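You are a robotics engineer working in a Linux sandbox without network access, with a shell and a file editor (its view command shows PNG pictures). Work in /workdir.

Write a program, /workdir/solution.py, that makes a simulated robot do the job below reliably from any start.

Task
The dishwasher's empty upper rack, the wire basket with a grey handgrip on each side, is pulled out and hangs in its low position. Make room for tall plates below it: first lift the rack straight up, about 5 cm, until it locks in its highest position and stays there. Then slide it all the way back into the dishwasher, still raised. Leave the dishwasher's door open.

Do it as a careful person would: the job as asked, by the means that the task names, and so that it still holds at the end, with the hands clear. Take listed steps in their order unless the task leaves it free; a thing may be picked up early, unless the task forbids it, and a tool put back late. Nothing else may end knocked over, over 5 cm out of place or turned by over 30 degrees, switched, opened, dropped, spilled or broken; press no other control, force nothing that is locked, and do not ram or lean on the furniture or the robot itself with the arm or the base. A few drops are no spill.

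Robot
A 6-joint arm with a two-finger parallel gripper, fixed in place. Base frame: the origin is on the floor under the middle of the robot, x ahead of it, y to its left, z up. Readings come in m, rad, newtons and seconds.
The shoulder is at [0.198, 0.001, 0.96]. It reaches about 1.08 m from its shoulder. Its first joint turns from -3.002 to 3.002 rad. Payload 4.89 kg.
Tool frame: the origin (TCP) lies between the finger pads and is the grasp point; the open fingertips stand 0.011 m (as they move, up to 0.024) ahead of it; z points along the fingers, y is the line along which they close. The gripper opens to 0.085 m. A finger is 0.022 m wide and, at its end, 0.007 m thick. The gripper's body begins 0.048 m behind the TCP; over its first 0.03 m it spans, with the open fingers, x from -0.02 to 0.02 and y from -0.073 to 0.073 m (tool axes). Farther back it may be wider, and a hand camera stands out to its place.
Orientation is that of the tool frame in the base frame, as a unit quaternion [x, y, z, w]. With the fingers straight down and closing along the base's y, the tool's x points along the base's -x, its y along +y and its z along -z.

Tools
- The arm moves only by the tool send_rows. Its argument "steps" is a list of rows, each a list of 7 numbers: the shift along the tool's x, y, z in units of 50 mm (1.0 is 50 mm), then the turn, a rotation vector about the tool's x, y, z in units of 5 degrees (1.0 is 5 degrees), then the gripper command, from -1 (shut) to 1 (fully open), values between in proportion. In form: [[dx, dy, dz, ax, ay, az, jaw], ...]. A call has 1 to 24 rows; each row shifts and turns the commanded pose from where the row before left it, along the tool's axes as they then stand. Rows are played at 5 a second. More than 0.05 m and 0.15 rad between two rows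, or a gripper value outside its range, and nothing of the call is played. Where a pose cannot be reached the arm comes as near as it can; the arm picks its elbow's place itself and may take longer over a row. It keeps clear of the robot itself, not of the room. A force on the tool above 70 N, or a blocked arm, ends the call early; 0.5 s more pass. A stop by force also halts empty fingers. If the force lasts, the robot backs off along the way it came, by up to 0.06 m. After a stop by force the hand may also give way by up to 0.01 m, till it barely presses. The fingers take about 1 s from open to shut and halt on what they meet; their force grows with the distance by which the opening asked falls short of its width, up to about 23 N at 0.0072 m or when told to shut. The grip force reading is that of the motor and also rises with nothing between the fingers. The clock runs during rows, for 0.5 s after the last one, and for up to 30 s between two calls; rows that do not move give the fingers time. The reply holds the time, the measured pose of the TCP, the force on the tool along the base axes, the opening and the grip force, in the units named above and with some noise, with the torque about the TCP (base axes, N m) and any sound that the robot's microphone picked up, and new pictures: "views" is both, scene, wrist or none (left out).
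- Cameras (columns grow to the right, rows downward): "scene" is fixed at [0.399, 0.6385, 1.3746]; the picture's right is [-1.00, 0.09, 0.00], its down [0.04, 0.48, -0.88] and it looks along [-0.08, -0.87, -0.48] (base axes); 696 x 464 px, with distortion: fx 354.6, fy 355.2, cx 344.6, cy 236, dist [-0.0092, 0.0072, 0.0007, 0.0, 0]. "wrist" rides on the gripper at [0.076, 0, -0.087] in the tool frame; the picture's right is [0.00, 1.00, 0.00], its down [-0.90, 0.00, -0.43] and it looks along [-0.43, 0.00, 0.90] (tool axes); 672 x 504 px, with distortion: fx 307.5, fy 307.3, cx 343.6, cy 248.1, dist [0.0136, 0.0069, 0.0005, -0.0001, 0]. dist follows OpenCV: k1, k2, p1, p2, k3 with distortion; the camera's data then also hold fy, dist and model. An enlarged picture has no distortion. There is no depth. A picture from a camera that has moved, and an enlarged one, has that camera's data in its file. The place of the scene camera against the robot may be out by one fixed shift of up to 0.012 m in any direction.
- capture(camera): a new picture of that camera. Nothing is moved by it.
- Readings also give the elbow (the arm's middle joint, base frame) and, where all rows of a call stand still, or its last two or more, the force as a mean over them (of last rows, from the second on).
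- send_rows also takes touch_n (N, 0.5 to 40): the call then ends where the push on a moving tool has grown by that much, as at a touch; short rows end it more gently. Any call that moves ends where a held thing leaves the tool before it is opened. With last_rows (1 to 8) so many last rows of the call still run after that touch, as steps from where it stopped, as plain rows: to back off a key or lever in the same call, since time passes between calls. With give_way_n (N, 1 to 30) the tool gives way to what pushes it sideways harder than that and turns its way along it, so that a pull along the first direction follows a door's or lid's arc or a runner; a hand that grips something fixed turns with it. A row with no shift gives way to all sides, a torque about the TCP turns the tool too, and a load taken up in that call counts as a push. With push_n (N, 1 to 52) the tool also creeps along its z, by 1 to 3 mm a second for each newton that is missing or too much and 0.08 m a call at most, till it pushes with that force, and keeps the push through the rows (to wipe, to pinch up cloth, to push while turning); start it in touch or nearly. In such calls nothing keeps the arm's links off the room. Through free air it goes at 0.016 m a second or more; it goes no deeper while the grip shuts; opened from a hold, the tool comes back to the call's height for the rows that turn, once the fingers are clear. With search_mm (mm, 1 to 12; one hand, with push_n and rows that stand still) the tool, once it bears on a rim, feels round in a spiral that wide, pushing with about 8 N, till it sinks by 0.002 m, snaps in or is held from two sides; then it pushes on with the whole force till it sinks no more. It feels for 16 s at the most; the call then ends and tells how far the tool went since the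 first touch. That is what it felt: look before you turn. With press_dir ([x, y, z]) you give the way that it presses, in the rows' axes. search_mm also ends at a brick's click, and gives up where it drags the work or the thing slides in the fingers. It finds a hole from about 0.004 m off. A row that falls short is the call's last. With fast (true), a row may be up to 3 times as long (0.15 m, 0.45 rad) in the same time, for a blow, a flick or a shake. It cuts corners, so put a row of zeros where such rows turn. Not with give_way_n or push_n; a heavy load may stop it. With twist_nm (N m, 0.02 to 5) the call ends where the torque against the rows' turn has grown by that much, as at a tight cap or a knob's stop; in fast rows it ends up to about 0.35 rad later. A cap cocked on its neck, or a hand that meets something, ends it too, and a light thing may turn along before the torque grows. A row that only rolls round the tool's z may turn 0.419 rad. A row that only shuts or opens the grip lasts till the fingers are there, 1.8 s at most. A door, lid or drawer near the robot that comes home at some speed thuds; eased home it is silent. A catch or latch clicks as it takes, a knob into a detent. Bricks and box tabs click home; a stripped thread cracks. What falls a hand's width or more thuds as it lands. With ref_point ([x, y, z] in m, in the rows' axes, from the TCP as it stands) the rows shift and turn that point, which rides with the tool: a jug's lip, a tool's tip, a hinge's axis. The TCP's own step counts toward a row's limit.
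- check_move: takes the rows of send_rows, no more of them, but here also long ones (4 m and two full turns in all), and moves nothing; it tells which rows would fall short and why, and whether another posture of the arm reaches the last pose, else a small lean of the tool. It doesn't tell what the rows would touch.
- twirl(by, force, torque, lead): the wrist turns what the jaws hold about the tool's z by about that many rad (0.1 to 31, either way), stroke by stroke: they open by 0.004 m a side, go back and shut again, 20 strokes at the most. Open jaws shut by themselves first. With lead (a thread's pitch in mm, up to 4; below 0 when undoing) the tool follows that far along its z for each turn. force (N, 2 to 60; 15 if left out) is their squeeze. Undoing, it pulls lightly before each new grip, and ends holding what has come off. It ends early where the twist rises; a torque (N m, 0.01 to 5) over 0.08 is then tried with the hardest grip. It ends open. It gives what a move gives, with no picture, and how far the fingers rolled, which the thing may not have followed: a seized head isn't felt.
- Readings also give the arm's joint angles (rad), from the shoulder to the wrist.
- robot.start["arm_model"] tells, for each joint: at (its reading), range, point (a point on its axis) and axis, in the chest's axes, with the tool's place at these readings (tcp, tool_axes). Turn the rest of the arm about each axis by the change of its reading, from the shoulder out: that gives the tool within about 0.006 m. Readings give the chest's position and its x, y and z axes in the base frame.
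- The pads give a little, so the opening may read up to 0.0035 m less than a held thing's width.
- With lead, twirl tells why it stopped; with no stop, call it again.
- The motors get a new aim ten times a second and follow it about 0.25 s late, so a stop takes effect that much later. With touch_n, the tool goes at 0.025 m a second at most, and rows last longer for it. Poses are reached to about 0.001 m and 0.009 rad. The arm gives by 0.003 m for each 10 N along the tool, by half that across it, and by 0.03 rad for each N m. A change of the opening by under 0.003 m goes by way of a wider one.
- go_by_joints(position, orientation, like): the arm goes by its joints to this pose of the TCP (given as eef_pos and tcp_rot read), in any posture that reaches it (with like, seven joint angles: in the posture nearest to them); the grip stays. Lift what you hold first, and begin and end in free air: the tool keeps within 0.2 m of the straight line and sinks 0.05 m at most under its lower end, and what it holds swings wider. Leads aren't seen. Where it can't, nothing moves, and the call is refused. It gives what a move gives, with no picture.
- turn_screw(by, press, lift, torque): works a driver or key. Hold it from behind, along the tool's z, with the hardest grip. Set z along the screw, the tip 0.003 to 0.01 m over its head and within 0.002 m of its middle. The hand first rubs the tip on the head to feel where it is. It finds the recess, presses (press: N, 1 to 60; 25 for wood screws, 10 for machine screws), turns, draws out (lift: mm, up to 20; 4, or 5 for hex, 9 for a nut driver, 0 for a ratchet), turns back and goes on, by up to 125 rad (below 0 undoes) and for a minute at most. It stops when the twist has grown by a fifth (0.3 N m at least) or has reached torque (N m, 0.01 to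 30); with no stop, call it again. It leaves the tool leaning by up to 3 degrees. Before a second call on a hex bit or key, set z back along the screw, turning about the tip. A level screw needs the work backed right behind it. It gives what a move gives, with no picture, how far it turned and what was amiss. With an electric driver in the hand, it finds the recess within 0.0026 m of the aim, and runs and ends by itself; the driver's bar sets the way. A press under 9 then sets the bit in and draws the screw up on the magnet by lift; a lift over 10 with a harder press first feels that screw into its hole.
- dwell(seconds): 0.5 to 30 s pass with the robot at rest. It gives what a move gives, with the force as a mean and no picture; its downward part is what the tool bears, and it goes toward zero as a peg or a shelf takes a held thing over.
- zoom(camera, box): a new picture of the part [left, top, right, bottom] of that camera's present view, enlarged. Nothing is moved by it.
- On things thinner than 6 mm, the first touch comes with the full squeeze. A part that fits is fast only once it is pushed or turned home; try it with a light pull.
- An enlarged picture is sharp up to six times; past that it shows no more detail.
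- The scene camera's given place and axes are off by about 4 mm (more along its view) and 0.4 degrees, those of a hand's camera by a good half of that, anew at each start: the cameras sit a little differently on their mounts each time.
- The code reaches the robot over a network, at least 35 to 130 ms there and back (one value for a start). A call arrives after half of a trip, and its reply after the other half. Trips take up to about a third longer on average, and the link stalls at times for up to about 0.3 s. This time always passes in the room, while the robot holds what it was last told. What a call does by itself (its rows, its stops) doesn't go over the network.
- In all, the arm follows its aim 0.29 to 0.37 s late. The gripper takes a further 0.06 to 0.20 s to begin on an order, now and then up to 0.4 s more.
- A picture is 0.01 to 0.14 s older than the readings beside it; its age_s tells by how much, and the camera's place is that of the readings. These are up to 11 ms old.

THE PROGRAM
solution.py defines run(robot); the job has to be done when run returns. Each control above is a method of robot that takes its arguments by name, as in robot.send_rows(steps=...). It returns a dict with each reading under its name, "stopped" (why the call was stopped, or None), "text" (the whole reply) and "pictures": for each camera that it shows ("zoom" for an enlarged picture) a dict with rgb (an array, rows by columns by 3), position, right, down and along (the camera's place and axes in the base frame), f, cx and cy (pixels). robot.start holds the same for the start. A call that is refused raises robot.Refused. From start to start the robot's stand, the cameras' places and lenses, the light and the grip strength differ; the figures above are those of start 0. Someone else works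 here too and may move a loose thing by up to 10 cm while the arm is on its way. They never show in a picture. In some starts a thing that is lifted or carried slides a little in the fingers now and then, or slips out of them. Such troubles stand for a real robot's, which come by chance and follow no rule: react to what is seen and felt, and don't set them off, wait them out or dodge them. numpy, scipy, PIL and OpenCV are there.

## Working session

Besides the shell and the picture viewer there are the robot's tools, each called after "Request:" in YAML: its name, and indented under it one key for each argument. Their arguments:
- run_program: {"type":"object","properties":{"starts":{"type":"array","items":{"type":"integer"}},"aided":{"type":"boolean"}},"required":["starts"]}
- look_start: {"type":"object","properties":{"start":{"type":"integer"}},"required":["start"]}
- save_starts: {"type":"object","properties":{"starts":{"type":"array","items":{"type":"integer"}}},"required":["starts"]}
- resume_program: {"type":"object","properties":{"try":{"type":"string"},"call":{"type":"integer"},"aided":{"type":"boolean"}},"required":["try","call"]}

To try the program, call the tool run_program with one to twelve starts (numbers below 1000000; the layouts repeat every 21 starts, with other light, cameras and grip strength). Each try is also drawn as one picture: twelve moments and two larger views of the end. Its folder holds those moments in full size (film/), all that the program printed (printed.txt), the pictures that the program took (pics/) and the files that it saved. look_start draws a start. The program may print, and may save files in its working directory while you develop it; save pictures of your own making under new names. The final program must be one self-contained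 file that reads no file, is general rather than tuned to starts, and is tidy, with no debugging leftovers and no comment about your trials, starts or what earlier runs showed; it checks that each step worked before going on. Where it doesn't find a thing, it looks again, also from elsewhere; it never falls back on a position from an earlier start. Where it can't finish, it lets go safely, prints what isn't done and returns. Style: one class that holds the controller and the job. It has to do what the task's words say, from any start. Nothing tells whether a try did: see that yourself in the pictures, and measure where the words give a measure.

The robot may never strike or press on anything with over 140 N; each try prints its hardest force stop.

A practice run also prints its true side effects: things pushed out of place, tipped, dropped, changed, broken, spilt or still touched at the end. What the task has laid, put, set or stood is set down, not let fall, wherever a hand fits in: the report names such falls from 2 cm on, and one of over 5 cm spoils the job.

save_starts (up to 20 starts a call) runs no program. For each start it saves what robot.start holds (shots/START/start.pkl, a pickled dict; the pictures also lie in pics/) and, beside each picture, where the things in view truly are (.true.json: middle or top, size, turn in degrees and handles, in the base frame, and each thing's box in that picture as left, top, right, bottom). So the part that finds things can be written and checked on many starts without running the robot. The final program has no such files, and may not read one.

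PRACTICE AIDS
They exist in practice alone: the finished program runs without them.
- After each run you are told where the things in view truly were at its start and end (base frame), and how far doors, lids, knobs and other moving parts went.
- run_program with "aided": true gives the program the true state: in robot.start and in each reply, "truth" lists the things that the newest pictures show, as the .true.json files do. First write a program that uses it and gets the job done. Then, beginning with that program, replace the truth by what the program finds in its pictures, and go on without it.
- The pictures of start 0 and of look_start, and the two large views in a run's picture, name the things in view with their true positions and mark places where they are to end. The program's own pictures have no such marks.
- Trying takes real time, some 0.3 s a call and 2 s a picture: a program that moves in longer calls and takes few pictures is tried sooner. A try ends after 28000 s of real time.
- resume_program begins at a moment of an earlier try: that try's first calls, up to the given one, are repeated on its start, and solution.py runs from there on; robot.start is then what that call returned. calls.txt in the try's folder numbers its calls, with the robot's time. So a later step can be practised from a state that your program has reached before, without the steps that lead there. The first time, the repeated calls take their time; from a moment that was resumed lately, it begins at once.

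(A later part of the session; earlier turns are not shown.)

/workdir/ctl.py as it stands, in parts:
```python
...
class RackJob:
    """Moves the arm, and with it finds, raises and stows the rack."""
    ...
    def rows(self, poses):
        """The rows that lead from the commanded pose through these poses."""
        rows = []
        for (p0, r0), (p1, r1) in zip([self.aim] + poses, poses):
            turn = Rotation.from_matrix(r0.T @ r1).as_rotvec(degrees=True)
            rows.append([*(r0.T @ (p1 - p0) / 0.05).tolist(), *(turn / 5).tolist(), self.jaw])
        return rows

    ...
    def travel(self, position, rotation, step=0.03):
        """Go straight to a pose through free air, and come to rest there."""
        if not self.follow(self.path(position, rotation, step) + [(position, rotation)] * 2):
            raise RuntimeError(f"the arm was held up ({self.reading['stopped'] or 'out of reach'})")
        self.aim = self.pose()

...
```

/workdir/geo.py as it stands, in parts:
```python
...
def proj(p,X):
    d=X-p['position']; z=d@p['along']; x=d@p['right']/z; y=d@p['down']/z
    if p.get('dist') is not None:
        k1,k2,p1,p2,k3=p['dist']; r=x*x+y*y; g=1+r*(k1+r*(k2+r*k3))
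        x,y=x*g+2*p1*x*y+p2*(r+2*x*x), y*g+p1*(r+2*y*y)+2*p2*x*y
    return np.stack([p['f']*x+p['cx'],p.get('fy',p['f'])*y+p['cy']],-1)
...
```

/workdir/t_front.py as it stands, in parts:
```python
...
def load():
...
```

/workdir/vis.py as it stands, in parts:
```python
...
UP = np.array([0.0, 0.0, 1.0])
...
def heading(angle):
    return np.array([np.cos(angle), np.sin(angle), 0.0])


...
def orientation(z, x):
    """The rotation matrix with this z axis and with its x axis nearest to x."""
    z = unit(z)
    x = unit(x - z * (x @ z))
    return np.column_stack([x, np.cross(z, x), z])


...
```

Request:
run_program:
  starts: [107,9]

```text
start 107: the program ran to its end; ended at 19 s after 10 calls; force stops 0; side effects: none; picture: runs/014_start107/film.png
truly, at the start (base frame, m): upper rack middle [0.538, -0.473, 0.612], slid to 0.055 (shut 0.0, open 0.055); upper rack carriage middle [0.555, -0.646, 0.602], slid to 0.505 (shut 0.0, open 0.505); right rack release button middle [0.381, -0.666, 0.685], slid to -0.0 (shut 0.0, open 0.003)
truly, at the end (base frame, m): upper rack middle [0.538, -0.473, 0.612], slid to 0.055 (shut 0.0, open 0.055); upper rack carriage middle [0.555, -0.646, 0.602], slid to 0.505 (shut 0.0, open 0.505)
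truly, parts that move: upper rack slides from 0 (shut) to 55 (open) mm: 55 at the start, 55 to 55 on the way, 55 at the end; upper rack carriage slides from 0 (shut) to 505 (open) mm: 505 at the start, 505 to 505 on the way, 505 at the end; right rack release button slides from 0 (shut) to 3 (open) mm: -0 at the start, -0 to -0 on the way, -0 at the end; left rack release button slides from 0 (shut) to 3 (open) mm: -0 at the start, -0 to -0 on the way, -0 at the end
the arm was held up (out of reach) ut of reach, approached as far as the arm can: row 9 (row 9: joint 3 at its end (1 is at the shoulder); short by 0.003 m and 0.052 rad)
joints allow a turn about the tool's z of: [3.142, -2.793]
chest position: [0.0004, -0.0001, 0.9601]
chest axes: [[1.0, 0.0, 0.0], [0.0, 1.0, 0.0], [0.0, 0.0, 1.0]]
the arm was held up (out of reach) ut of reach, approached as far as the arm can: row 1 (row 1: joint 3 at its end (1 is at the shoulder); short by 0.025 m and 0.087 rad)
joints allow a turn about the tool's z of: [3.142, -2.793]
chest position: [0.0003, -0.0001, 0.9601]
chest axes: [[1.0, 0.0, 0.0], [0.0, 1.0, 0.0], [0.0, 0.0, 1.0]]

start 9: the program ran to its end; ended at 19 s after 10 calls; force stops 0; side effects: none; picture: runs/014_start9/film.png
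truly, at the start (base frame, m): upper rack middle [0.644, -0.367, 0.612], slid to 0.055 (shut 0.0, open 0.055); upper rack carriage middle [0.661, -0.54, 0.602], slid to 0.505 (shut 0.0, open 0.505)
truly, at the end (base frame, m): upper rack middle [0.644, -0.367, 0.612], slid to 0.055 (shut 0.0, open 0.055); upper rack carriage middle [0.661, -0.54, 0.602], slid to 0.505 (shut 0.0, open 0.505)
truly, parts that move: upper rack slides from 0 (shut) to 55 (open) mm: 55 at the start, 55 to 55 on the way, 55 at the end; upper rack carriage slides from 0 (shut) to 505 (open) mm: 505 at the start, 505 to 505 on the way, 505 at the end; right rack release button slides from 0 (shut) to 3 (open) mm: -0 at the start, -0 to -0 on the way, -0 at the end
the arm was held up (out of reach) 4]
out of reach, approached as far as the arm can: row 9 (row 9: joint 3 at its end (1 is at the shoulder); short by 0.005 m and 0.07 rad)
joints allow a turn about the tool's z of: [3.142, -2.967]
chest position: [0.0002, 0.0001, 0.96]
chest axes: [[1.0, 0.0, 0.0], [0.0, 1.0, 0.0], [0.0, 0.0, 1.0]]
the arm was held up (out of reach) ]
out of reach, approached as far as the arm can: row 1 (row 1: joint 3 at its end (1 is at the shoulder); short by 0.022 m and 0.087 rad)
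joints allow a turn about the tool's z of: [3.142, -2.967]
chest position: [0.0001, 0.0001, 0.96]
chest axes: [[1.0, 0.0, 0.0], [0.0, 1.0, 0.0], [0.0, 0.0, 1.0]]
```

```bash
cd /workdir && ls runs/014_start107/pics runs/014_start9/pics; python - <<'EOF'
import cv2,glob,numpy as np
a=[cv2.imread(sorted(glob.glob('runs/014_start%d/pics/*wrist.png'%s))[-1]) for s in (107,9)]
cv2.imwrite('m2.png',np.hstack(a))
EOF
```

```text
runs/014_start107/pics:
000_scene.json
000_scene.png
000_wrist.json
000_wrist.png
011_wrist.json
011_wrist.png
013_wrist.json
013_wrist.png

runs/014_start9/pics:
000_scene.json
000_scene.png
000_wrist.json
000_wrist.png
011_wrist.json
011_wrist.png
013_wrist.json
013_wrist.png
```

View /workdir/m2.png

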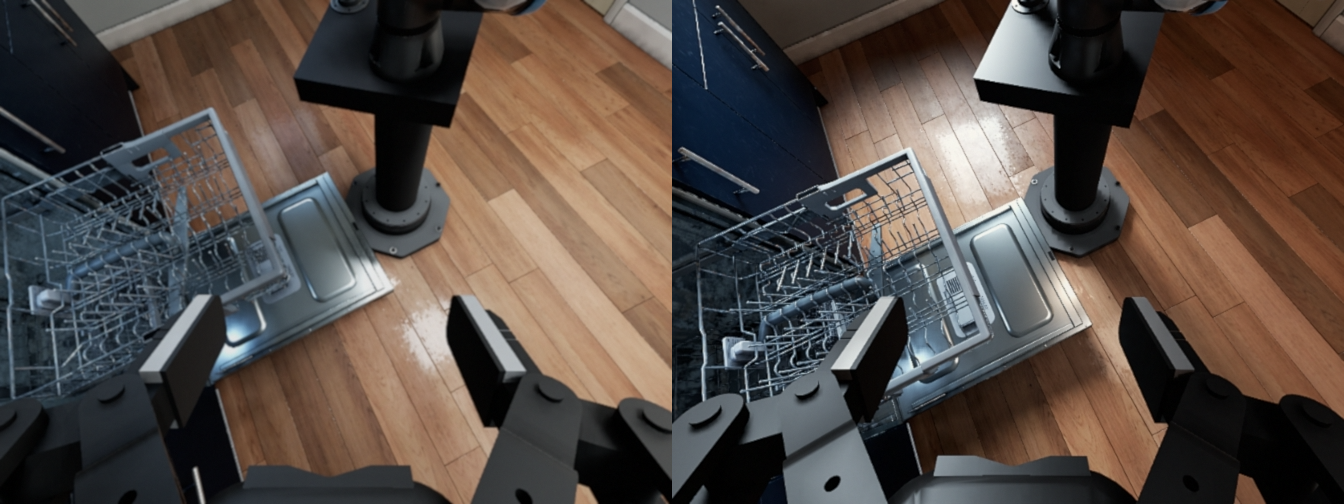

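```bash
cd /workdir && cat vis.py ctl.py > solution.py && cat >> solution.py <<'EOF'

def run(robot):
    j=RackJob(robot)
    cam=np.array(robot.start['pictures']['scene']['position'])
    p,R=j.aim
    b0=np.arctan2(*(p-j.base)[1::-1]); s=np.sign(cam[1])
    for b in np.linspace(b0,-s*0.2,6)[1:]:
        j.travel(j.base+0.45*heading(b)+0.98*UP,orientation(-UP,-heading(b)))
    j.travel(np.array([0.62,-s*0.05,1.12]),j.aim[1])
    p=np.array([0.68,s*0.1,1.2])
    for z,x in (([0,s,0.0],[-1,0,0]),([-0.1,s,0.45],[-1,0,0]),([-0.1,s,0.8],[-1,0,0])):
        R=orientation(np.array(z,float),np.array(x,float))
        t=robot.check_move(steps=j.rows([(p,R)]))
        print(t['text'][:300],[k for k in t])
        try: j.travel(p,R)
        except RuntimeError as e: print(e)
        robot.capture(camera='wrist')
EOF
```

```text
(no output)
```

Request:
run_program:
  starts: [107]

```text
start 107: the program ran to its end; ended at 21 s after 15 calls; force stops 0; side effects: none; picture: runs/015_start107/film.png
truly, at the start (base frame, m): upper rack middle [0.538, -0.473, 0.612], slid to 0.055 (shut 0.0, open 0.055); upper rack carriage middle [0.555, -0.646, 0.602], slid to 0.505 (shut 0.0, open 0.505); right rack release button middle [0.381, -0.666, 0.685], slid to -0.0 (shut 0.0, open 0.003)
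truly, at the end (base frame, m): upper rack middle [0.538, -0.473, 0.612], slid to 0.055 (shut 0.0, open 0.055); upper rack carriage middle [0.555, -0.646, 0.602], slid to 0.505 (shut 0.0, open 0.505)
truly, parts that move: upper rack slides from 0 (shut) to 55 (open) mm: 55 at the start, 55 to 55 on the way, 55 at the end; upper rack carriage slides from 0 (shut) to 505 (open) mm: 505 at the start, 505 to 505 on the way, 505 at the end; right rack release button slides from 0 (shut) to 3 (open) mm: -0 at the start, -0 to -0 on the way, -0 at the end; left rack release button slides from 0 (shut) to 3 (open) mm: -0 at the start, -0 to -0 on the way, -0 at the end
would fall short: row 1 (row 1: joint 5 at its end (1 is at the shoulder); short by 0.017 m and 0.175 rad; no clear posture reaches the last pose from here; it does with the tool turned by [-0.262, 0.0, 0.0] rad about the base axes) ['stopped', 'text', 'would fall short', 'pictures']
the arm was held up (out of reach)
would fall short: row 1 (row 1: joint 5 at its end (1 is at the shoulder); short by 0.019 m and 0.611 rad; another posture of the arm reaches the last pose) ['stopped', 'text', 'would fall short', 'pictures']
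the arm was held up (out of reach)
would fall short: row 1 (row 1: joint 5 at its end (1 is at the shoulder); short by 0.019 m and 0.855 rad; another posture of the arm reaches the last pose) ['stopped', 'text', 'would fall short', 'pictures']
the arm was held up (out of reach)
```

```bash
cd /workdir && python - <<'EOF'
import cv2,glob,numpy as np
d=sorted(glob.glob('runs/*_start107'))[-1]
a=[cv2.rotate(cv2.imread(f),cv2.ROTATE_90_COUNTERCLOCKWISE) for f in sorted(glob.glob(d+'/pics/*wrist.png'))[1:]]
cv2.imwrite('m2.png',np.hstack(a))
EOF
```

```text
(no output)
```

View /workdir/m2.png

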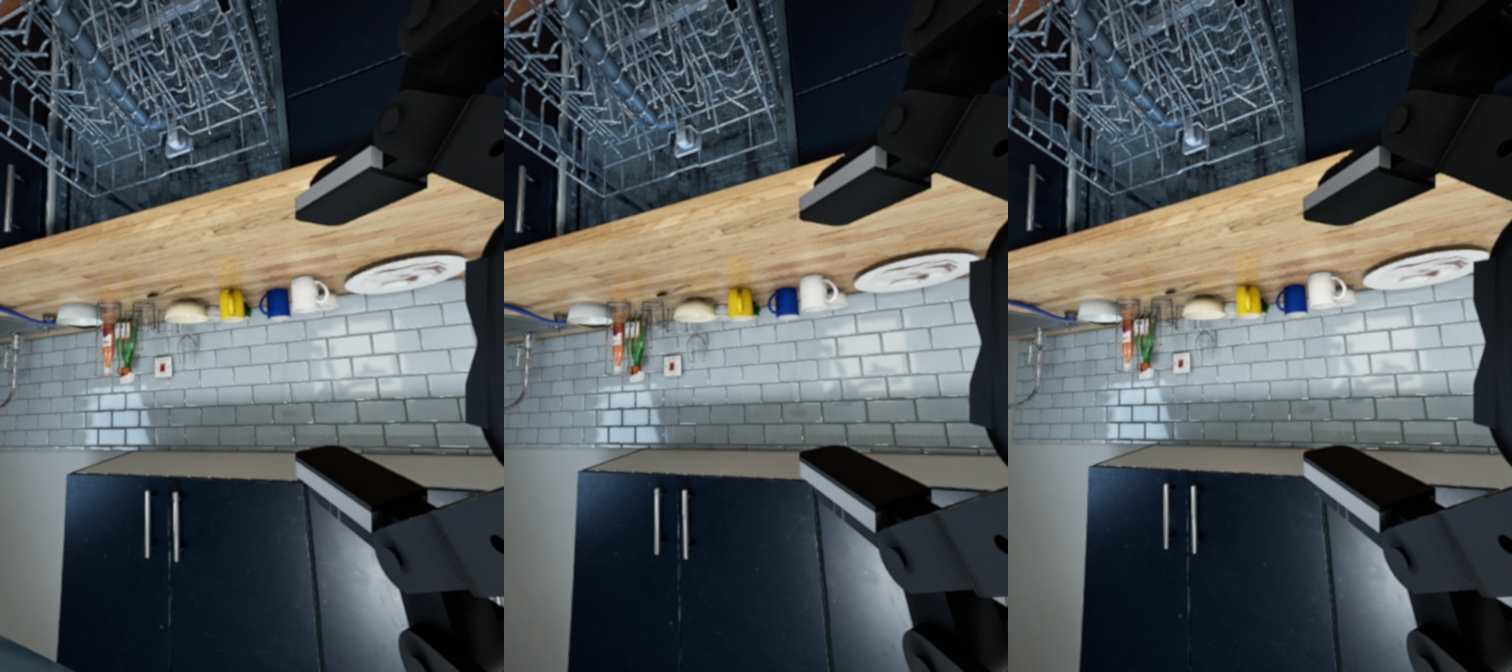

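```bash
cd /workdir && cat vis.py ctl.py > solution.py && cat >> solution.py <<'EOF'

def run(robot):
    j=RackJob(robot)
    cam=np.array(robot.start['pictures']['scene']['position'])
    p,R=j.aim
    b0=np.arctan2(*(p-j.base)[1::-1]); s=np.sign(cam[1])
    for b in np.linspace(b0,-s*0.2,6)[1:]:
        j.travel(j.base+0.45*heading(b)+0.98*UP,orientation(-UP,-heading(b)))
    j.travel(np.array([0.62,-s*0.05,1.12]),j.aim[1])
    j.travel(j.aim[0],orientation(-UP,np.array([0,s,0.])))
    j.travel(j.aim[0],orientation(-UP,np.array([1,0,0.])))
    p=np.array([0.68,s*0.05,1.25])
    for z,x in (([0.1,s,-0.2],[1,0,0]),([0.1,s,-0.2],[1,0,-1])):
        R=orientation(np.array(z,float),np.array(x,float))
        try: j.travel(p,R)
        except RuntimeError as e: print(e)
        robot.capture(camera='wrist')
EOF
```

```text
(no output)
```

Request:
run_program:
  starts: [107]

```text
start 107: the program crashed; ended at 23 s after 8 calls; force stops 0; side effects: none; picture: runs/016_start107/film.png
truly, at the start (base frame, m): upper rack middle [0.538, -0.473, 0.612], slid to 0.055 (shut 0.0, open 0.055); upper rack carriage middle [0.555, -0.646, 0.602], slid to 0.505 (shut 0.0, open 0.505); right rack release button middle [0.381, -0.666, 0.685], slid to -0.0 (shut 0.0, open 0.003)
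truly, at the end (base frame, m): upper rack middle [0.538, -0.473, 0.612], slid to 0.055 (shut 0.0, open 0.055); upper rack carriage middle [0.555, -0.646, 0.602], slid to 0.505 (shut 0.0, open 0.505)
truly, parts that move: upper rack slides from 0 (shut) to 55 (open) mm: 55 at the start, 55 to 55 on the way, 55 at the end; upper rack carriage slides from 0 (shut) to 505 (open) mm: 505 at the start, 505 to 505 on the way, 505 at the end; right rack release button slides from 0 (shut) to 3 (open) mm: -0 at the start, -0 to -0 on the way, -0 at the end; left rack release button slides from 0 (shut) to 3 (open) mm: -0 at the start, -0 to -0 on the way, -0 at the end
Traceback (most recent call last):
  File "solution.py", line 620, in run
    j.travel(j.aim[0],orientation(-UP,np.array([1,0,0.])))
    ~~~~~~~~^^^^^^^^^^^^^^^^^^^^^^^^^^^^^^^^^^^^^^^^^^^^^^
  File "solution.py", line 378, in travel
    raise RuntimeError(f"the arm was held up ({self.reading['stopped'] or 'out of reach'})")
RuntimeError: the arm was held up (out of reach)
```

```bash
cd /workdir && python - <<'EOF'
import cv2,glob,numpy as np
d=sorted(glob.glob('runs/*_start107'))[-1]
a=[cv2.rotate(cv2.imread(f),cv2.ROTATE_90_COUNTERCLOCKWISE) for f in sorted(glob.glob(d+'/pics/*wrist.png'))[1:]]
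cv2.imwrite('m2.png',np.hstack(a))
EOF
```

```text
Traceback (most recent call last):
  File "<stdin>", line 4, in <module>
ValueError: need at least one array to concatenate
```

View /workdir/m2.png

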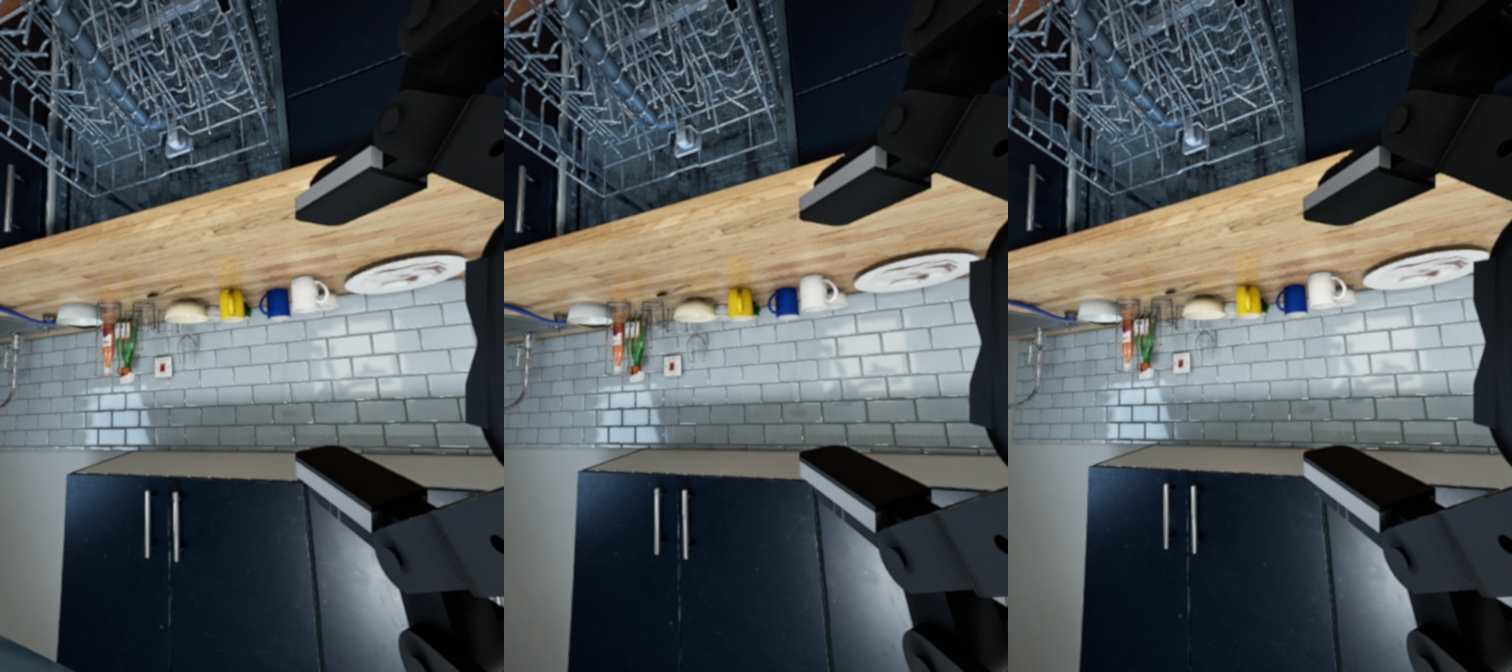

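```bash
cd /workdir && cat vis.py ctl.py > solution.py && cat >> solution.py <<'EOF'

def run(robot):
    j=RackJob(robot)
    cam=np.array(robot.start['pictures']['scene']['position'])
    p,R=j.aim
    b0=np.arctan2(*(p-j.base)[1::-1]); s=np.sign(cam[1])
    for b in np.linspace(b0,-s*0.2,6)[1:]:
        j.travel(j.base+0.45*heading(b)+0.98*UP,orientation(-UP,-heading(b)))
    j.travel(np.array([0.62,-s*0.05,1.12]),j.aim[1])
    for p,z,x in (([0.65,0,1.3],[0.1,s,-0.1],[1,0,0]),([0.65,0,1.3],[-0.5,s,0.6],[0,0,1])):
        R=orientation(np.array(z,float),np.array(x,float))
        try: robot.go_by_joints(position=p,orientation=Rotation.from_matrix(R).as_quat().tolist())
        except robot.Refused as e: print(e)
        robot.capture(camera='wrist')
EOF
```

```text
(no output)
```

Request:
run_program:
  starts: [107]

```text
start 107: the program ran to its end; ended at 15 s after 10 calls; force stops 0; side effects: none; picture: runs/017_start107/film.png
truly, at the start (base frame, m): upper rack middle [0.538, -0.473, 0.612], slid to 0.055 (shut 0.0, open 0.055); upper rack carriage middle [0.555, -0.646, 0.602], slid to 0.505 (shut 0.0, open 0.505); right rack release button middle [0.381, -0.666, 0.685], slid to -0.0 (shut 0.0, open 0.003)
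truly, at the end (base frame, m): upper rack middle [0.538, -0.473, 0.612], slid to 0.055 (shut 0.0, open 0.055); upper rack carriage middle [0.555, -0.646, 0.602], slid to 0.505 (shut 0.0, open 0.505)
truly, parts that move: upper rack slides from 0 (shut) to 55 (open) mm: 55 at the start, 55 to 55 on the way, 55 at the end; upper rack carriage slides from 0 (shut) to 505 (open) mm: 505 at the start, 505 to 505 on the way, 505 at the end; right rack release button slides from 0 (shut) to 3 (open) mm: -0 at the start, -0 to -0 on the way, -0 at the end; left rack release button slides from 0 (shut) to 3 (open) mm: -0 at the start, -0 to -0 on the way, -0 at the end
it found no way there; nothing moved
it found no way there; nothing moved
```

```bash
cd /workdir && python - <<'EOF'
import cv2,glob,numpy as np
d=sorted(glob.glob('runs/*_start107'))[-1]
a=[cv2.imread(f) for f in sorted(glob.glob(d+'/pics/*wrist.png'))[1:]]
cv2.imwrite('m3.png',np.hstack(a))
EOF
```

```text
(no output)
```

View /workdir/m3.png

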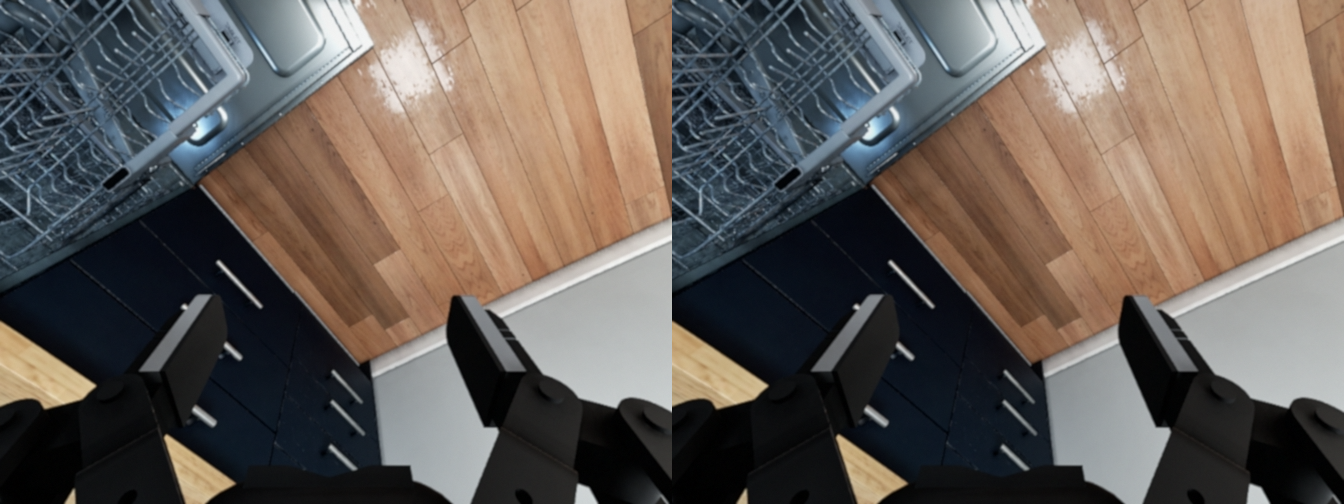

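```bash
cd /workdir && cat > kin.py <<'EOF'
import numpy as np,pickle
from scipy.spatial.transform import Rotation as Rot
from scipy.optimize import least_squares
S=pickle.load(open('/workdir/shots/107/start.pkl','rb')); M=S['arm_model']
IDX=[0,1,3,4,5,6]
AT=np.array(M['at'])[IDX]; P=np.array(M['point'])[IDX]+[0,0,0.96]; AX=np.array(M['axis'])[IDX]; RG=np.array(M['range'])[IDX]
TCP=np.array(M['tcp'])+[0,0,0.96]; TR=np.array(M['tool_axes']).T
def fk(q):
    R=np.eye(3); t=np.zeros(3); pts=[]; axes=[]
    for i in range(6):
        pts.append(R@P[i]+t); axes.append(R@AX[i])
        Ri=Rot.from_rotvec(AX[i]/np.linalg.norm(AX[i])*(q[i]-AT[i])).as_matrix()
        t=t+R@(P[i]-Ri@P[i]); R=R@Ri
    return R@TCP+t,R@TR,np.array(pts),np.array(axes)
def ik(p,R,q):
    q=np.array(q,float)
    for _ in range(30):
        a,B,pts,axes=fk(q); e=np.r_[p-a,Rot.from_matrix(R@B.T).as_rotvec()]
        if np.abs(e).max()<1e-5: break
        J=np.vstack([np.cross(axes,a-pts).T,axes.T]); d=np.linalg.solve(J.T@J+1e-5*np.eye(6),J.T@e); q+=d/max(1,np.abs(d).max()/0.3)
    return q,np.abs(e).max()<1e-3 and (q>RG[:,0]).all() and (q<RG[:,1]).all()
def track(q,poses,n=20):
    out=[]
    for p,R in poses:
        a,B=fk(q)[:2]; w=Rot.from_matrix(B.T@R).as_rotvec()
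        for t in np.arange(1,n+1)/n:
            q,ok=ik(a+t*(p-a),B@Rot.from_rotvec(t*w).as_matrix(),q); out.append((q,ok))
    return out
EOF
python - <<'EOF'
import numpy as np,kin
from vis import orientation,UP,heading
np.set_printoptions(precision=2,suppress=True)
q=kin.track(kin.AT,[(np.array([0.5,-0.3,0.98]),orientation(-UP,-heading(-0.6))),(np.array([0.62,0.05,1.12]),orientation(-UP,-heading(0.2)))])[-1][0]
for p in ([0.62,0.0,1.3],[0.7,0.1,1.3]):
  for z,x in (([0.3,-1,0.5],[0,0,1]),([0.3,-1,0.0],[0,0,-1]),([0.4,-1,0.8],[0,0,1]),([0.3,-1,-0.2],[0,0,1]),([0.3,-1,-0.2],[0,0,-1])):
    t=kin.track(q,[(np.array(p),orientation(np.array(z,float),np.array(x,float)))]); print(p,z,x,all(o for _,o in t),t[-1])
# blocked pose in the failed try
import re
p=np.array([0.1024,-0.4428,1.2252]); 
for pitch in (70,60,50):
    o=heading(np.radians(-84.5)); R=orientation(o*np.cos(np.radians(pitch))-UP*np.sin(np.radians(pitch)),-o-UP)
    q,ok=kin.ik(p,R,kin.AT); print(pitch,q,kin.fk(q)[2].tolist().__repr__()[:0],np.round(kin.fk(q)[2][2:],2).tolist())
EOF
```

```text
[0.62, 0.0, 1.3] [0.3, -1, 0.5] [0, 0, 1] False (array([ 0.15,  0.63,  1.3 , -1.51,  2.67,  1.9 ]), np.False_)
[0.62, 0.0, 1.3] [0.3, -1, 0.0] [0, 0, -1] False (array([ 0.19,  0.4 ,  1.57,  3.54,  3.04, -0.  ]), np.False_)
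[0.62, 0.0, 1.3] [0.4, -1, 0.8] [0, 0, 1] False (array([ 0.09,  0.63,  1.43, -1.45,  2.45,  2.03]), np.False_)
[0.62, 0.0, 1.3] [0.3, -1, -0.2] [0, 0, 1] True (array([ 0.18,  0.13,  1.66,  2.3 ,  2.92, -2.09]), np.True_)
[0.62, 0.0, 1.3] [0.3, -1, -0.2] [0, 0, -1] True (array([0.18, 0.13, 1.66, 2.3 , 2.92, 1.05]), np.True_)
[0.7, 0.1, 1.3] [0.3, -1, 0.5] [0, 0, 1] False (array([ 0.29,  1.57, -0.63, -2.22,  2.69,  1.58]), np.False_)
[0.7, 0.1, 1.3] [0.3, -1, 0.0] [0, 0, -1] False (array([ 0.32,  0.69,  0.59, -0.29,  3.11,  3.14]), np.False_)
[0.7, 0.1, 1.3] [0.4, -1, 0.8] [0, 0, 1] False (array([ 0.25,  1.75, -0.88, -2.45,  2.49,  1.79]), np.False_)
[0.7, 0.1, 1.3] [0.3, -1, -0.2] [0, 0, 1] True (array([ 0.32,  0.37,  1.2 ,  1.44,  2.95, -1.44]), np.True_)
[0.7, 0.1, 1.3] [0.3, -1, -0.2] [0, 0, -1] True (array([0.32, 0.37, 1.19, 1.44, 2.95, 1.7 ]), np.True_)
70 [-1.85 -0.35  1.76  1.74  1.44 -0.36]  [[0.11, 0.14, 1.36], [-0.0, -0.23, 1.42], [0.12, -0.27, 1.42], [0.1, -0.39, 1.36]]
60 [-1.9  -0.45  1.9   1.94  1.36 -0.38]  [[0.13, 0.17, 1.34], [-0.0, -0.2, 1.39], [0.12, -0.24, 1.39], [0.1, -0.37, 1.35]]
50 [-1.96 -0.53  2.04  2.15  1.27 -0.38]  [[0.15, 0.2, 1.33], [0.0, -0.17, 1.35], [0.12, -0.21, 1.35], [0.09, -0.35, 1.33]]
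```

```bash
cd /workdir && cat vis.py ctl.py > solution.py && cat >> solution.py <<'EOF'

def run(robot):
    j=RackJob(robot)
    cam=np.array(robot.start['pictures']['scene']['position'])
    p,R=j.aim
    b0=np.arctan2(*(p-j.base)[1::-1]); s=np.sign(cam[1])
    for b in np.linspace(b0,-s*0.2,6)[1:]:
        j.travel(j.base+0.45*heading(b)+0.98*UP,orientation(-UP,-heading(b)))
    j.travel(np.array([0.62,-s*0.05,1.12]),j.aim[1])
    for p,z,x in (([0.62,0,1.3],[0.3,-1,-0.2],[0,0,-1]),([0.62,0,1.3],[0.3,-1,-0.2],[1,0,-1]),([0.62,0,1.3],[0.3,-1,-0.2],[1,0,-0.3])):
        R=orientation(np.array(z,float),np.array(x,float))
        try: j.travel(np.array(p),R)
        except RuntimeError as e: print(e)
        robot.capture(camera='wrist')
EOF
```

```text
(no output)
```

Request:
run_program:
  starts: [107]

```text
start 107: the program ran to its end; ended at 21 s after 12 calls; force stops 0; side effects: none; picture: runs/018_start107/film.png
truly, at the start (base frame, m): upper rack middle [0.538, -0.473, 0.612], slid to 0.055 (shut 0.0, open 0.055); upper rack carriage middle [0.555, -0.646, 0.602], slid to 0.505 (shut 0.0, open 0.505); right rack release button middle [0.381, -0.666, 0.685], slid to -0.0 (shut 0.0, open 0.003)
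truly, at the end (base frame, m): upper rack middle [0.538, -0.473, 0.612], slid to 0.055 (shut 0.0, open 0.055); upper rack carriage middle [0.555, -0.646, 0.602], slid to 0.505 (shut 0.0, open 0.505)
truly, parts that move: upper rack slides from 0 (shut) to 55 (open) mm: 55 at the start, 55 to 55 on the way, 55 at the end; upper rack carriage slides from 0 (shut) to 505 (open) mm: 505 at the start, 505 to 505 on the way, 505 at the end; right rack release button slides from 0 (shut) to 3 (open) mm: -0 at the start, -0 to -0 on the way, -0 at the end; left rack release button slides from 0 (shut) to 3 (open) mm: -0 at the start, -0 to -0 on the way, -0 at the end
the arm was held up (out of reach)
the arm was held up (out of reach)
the arm was held up (out of reach)
```

```bash
cd /workdir && python - <<'EOF'
import cv2,glob,numpy as np
d=sorted(glob.glob('runs/*_start107'))[-1]
a=[cv2.imread(f)[::-1,::-1] for f in sorted(glob.glob(d+'/pics/*wrist.png'))[1:]]
cv2.imwrite('m4.png',np.hstack(a))
EOF
```

```text
(no output)
```

View /workdir/m4.png

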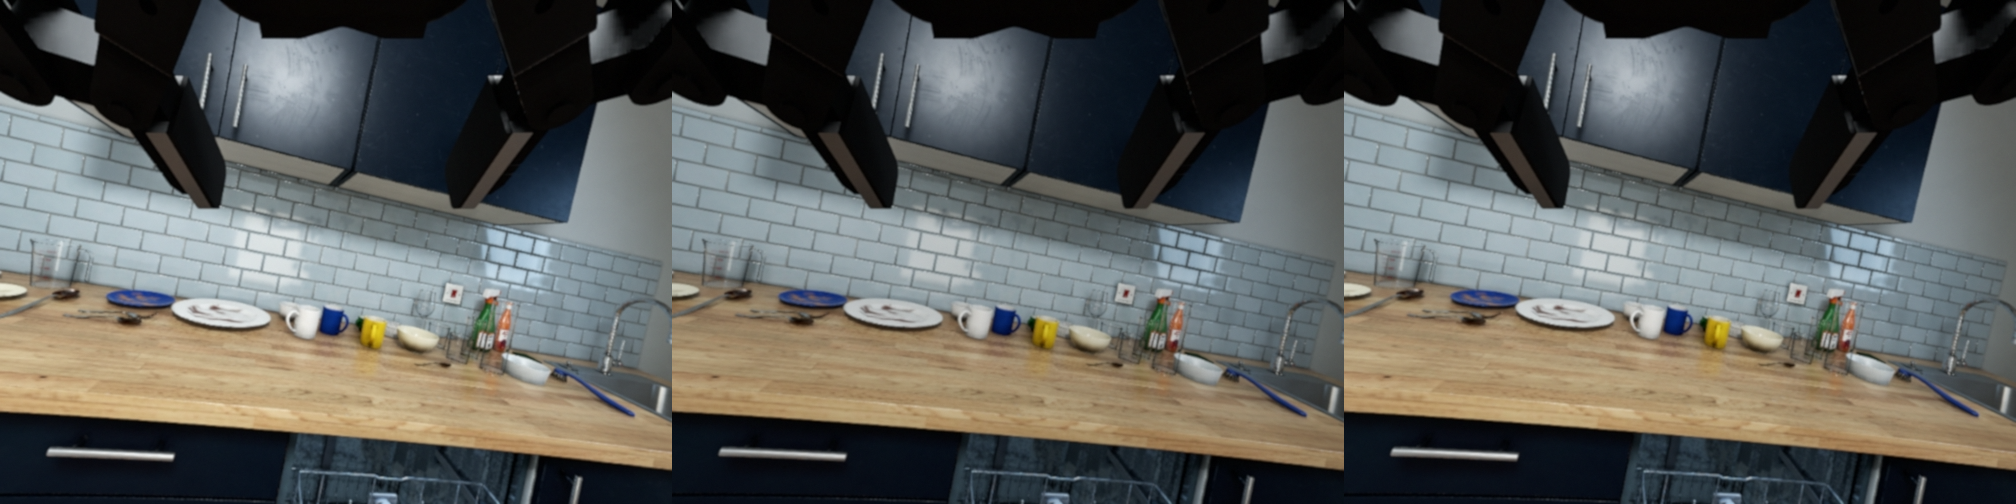

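```bash
cd /workdir && cat vis.py ctl.py > solution.py && cat >> solution.py <<'EOF'

def run(robot):
    j=RackJob(robot)
    p,R=j.aim
    b0=np.arctan2(*(p-j.base)[1::-1])
    for b in np.linspace(b0,-0.6,4)[1:]:
        j.travel(j.base+0.45*heading(b)+0.98*UP,orientation(-UP,-heading(b)))
    j.travel(j.base+0.5*heading(-0.6)+1.2*UP,j.aim[1])
    for p,z,x in (([0.45,-0.3,1.3],[-0.2,-1,-0.1],[0,0,-1]),([0.38,-0.33,1.3],[-0.5,-1,-0.1],[0,0,-1]),([0.38,-0.33,1.3],[-0.5,-1,-0.1],[1,0,-0.3])):
        R=orientation(np.array(z,float),np.array(x,float))
        try: j.travel(np.array(p),R)
        except RuntimeError as e: print(j.reading['text'].split('out of reach')[1][:150],j.reading['joint angles'])
        robot.capture(camera='wrist')
EOF
```

```text
(no output)
```

Request:
run_program:
  starts: [107]

```text
start 107: the program ran to its end; ended at 18 s after 10 calls; force stops 0; side effects: none; picture: runs/019_start107/film.png
truly, at the start (base frame, m): upper rack middle [0.538, -0.473, 0.612], slid to 0.055 (shut 0.0, open 0.055); upper rack carriage middle [0.555, -0.646, 0.602], slid to 0.505 (shut 0.0, open 0.505); right rack release button middle [0.381, -0.666, 0.685], slid to -0.0 (shut 0.0, open 0.003)
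truly, at the end (base frame, m): upper rack middle [0.538, -0.473, 0.612], slid to 0.055 (shut 0.0, open 0.055); upper rack carriage middle [0.555, -0.646, 0.602], slid to 0.505 (shut 0.0, open 0.505)
truly, parts that move: upper rack slides from 0 (shut) to 55 (open) mm: 55 at the start, 55 to 55 on the way, 55 at the end; upper rack carriage slides from 0 (shut) to 505 (open) mm: 505 at the start, 505 to 505 on the way, 505 at the end; right rack release button slides from 0 (shut) to 3 (open) mm: -0 at the start, -0 to -0 on the way, -0 at the end; left rack release button slides from 0 (shut) to 3 (open) mm: -0 at the start, -0 to -0 on the way, -0 at the end
, approached as far as the arm can: row 3 (row 3: joint 5 at its end (1 is at the shoulder); short by 0.016 m and 0.07 rad)
joints allow a turn about  [-0.546, 0.0, 0.0, 1.95, 2.953, 2.957, 0.565]
, approached as far as the arm can: row 1 (row 1: the arm would meet the robot's body; short by 0.001 m and 0.087 rad)
joints allow a turn about the t [-0.545, 0.0, 0.0, 1.95, 2.951, 2.957, 0.567]
```

```bash
cd /workdir && python - <<'EOF'
import cv2,glob,numpy as np
d=sorted(glob.glob('runs/*_start107'))[-1]
a=[cv2.imread(f)[::-1,::-1] for f in sorted(glob.glob(d+'/pics/*wrist.png'))[1:]]
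cv2.imwrite('m5.png',np.hstack(a))
EOF
```

```text
(no output)
```

View /workdir/m5.png

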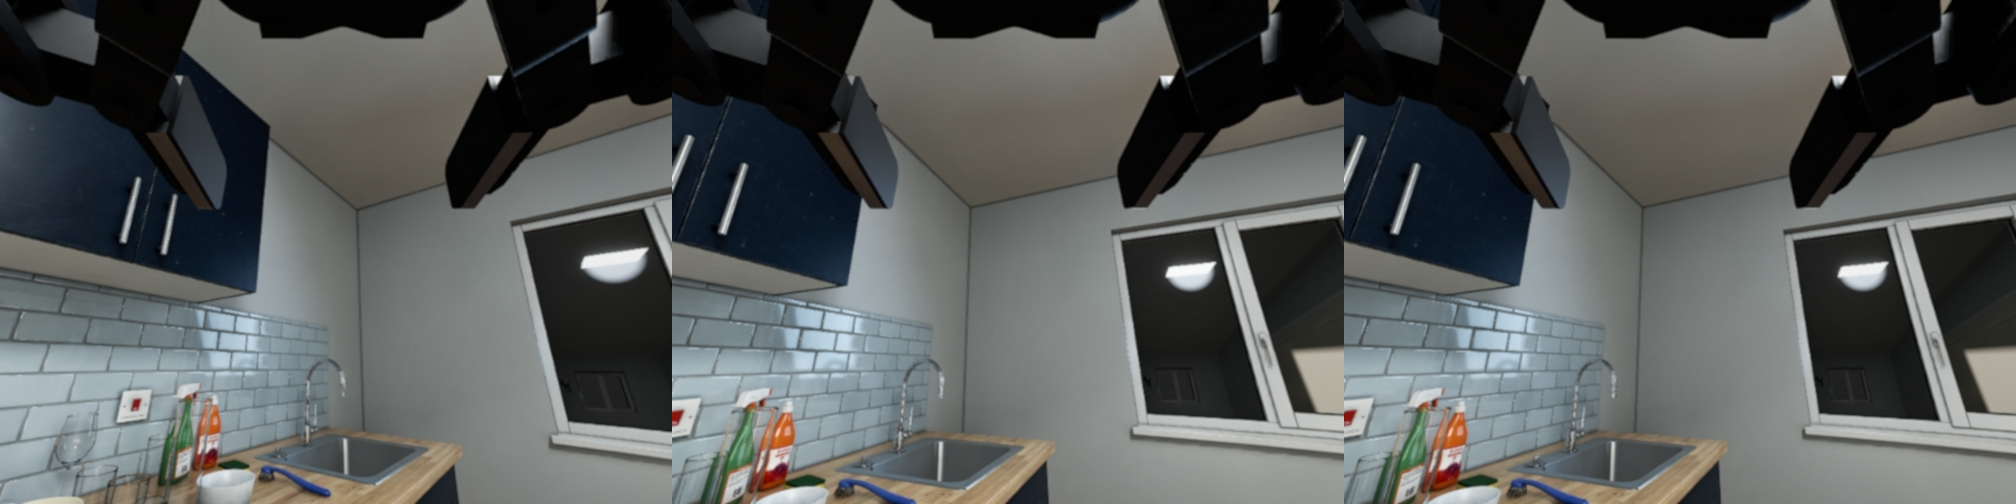

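```bash
cd /workdir && python - <<'EOF'
import json,pickle,numpy as np,cv2,geo,glob
p=json.load(open(sorted(glob.glob('runs/019_start107/pics/*wrist.json'))[1])); p={k:(np.array(v) if isinstance(v,list) else v) for k,v in p.items()}
print(p.keys())
try: print('scene cam px in wrist',geo.proj(p,np.array([0.22,-0.64,1.21])))
except Exception as e: print(e)
def ray(s,px):
    c=pickle.load(open('shots/%d/start.pkl'%s,'rb'))['pictures']['scene']
    d=c['along']+c['right']*(px[0]-c['cx'])/c['f']+c['down']*(px[1]-c['cy'])/c['f']; return np.array(c['position']),d/np.linalg.norm(d)
R=[ray(3,(474,183)),ray(13,(310,195)),ray(0,(500,185)),ray(8,((678-464)*1.5,97*1.5)),ray(11,(247*1.5,(352-309)*1.5))]
A=sum(np.eye(3)-np.outer(d,d) for o,d in R); b=sum((np.eye(3)-np.outer(d,d))@o for o,d in R); X=np.linalg.solve(A,b)
print(X,[np.linalg.norm(np.cross(X-o,d)) for o,d in R])
ims=[]
for s in (0,13,200,202,213,217,225,229,236):
    c=pickle.load(open('shots/%d/start.pkl'%s,'rb'))['pictures']['scene']; im=np.ascontiguousarray(c['rgb'][:,:,::-1])
    for z in np.arange(X[2],2,0.1): cv2.circle(im,tuple(np.round(geo.proj(c,np.array([X[0],X[1],z]))).astype(int).clip(-999,999).tolist()),3,(0,255,0),-1)
    ims.append(cv2.resize(im,(464,309)))
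cv2.imwrite('m1.png',np.vstack([np.hstack(ims[i:i+3]) for i in (0,3,6)]))
EOF
```

```text
dict_keys(['position', 'right', 'down', 'along', 'f', 'cx', 'cy', 'fy', 'dist', 'model', 'age_s'])
scene cam px in wrist [228.47564407 119.7633754 ]
[-0.07204486 -0.21161565  0.87298253] [np.float64(0.09054390842284986), np.float64(0.0477898854127316), np.float64(0.16204809810091697), np.float64(0.03802329552881357), np.float64(0.039928208515127905)]
```

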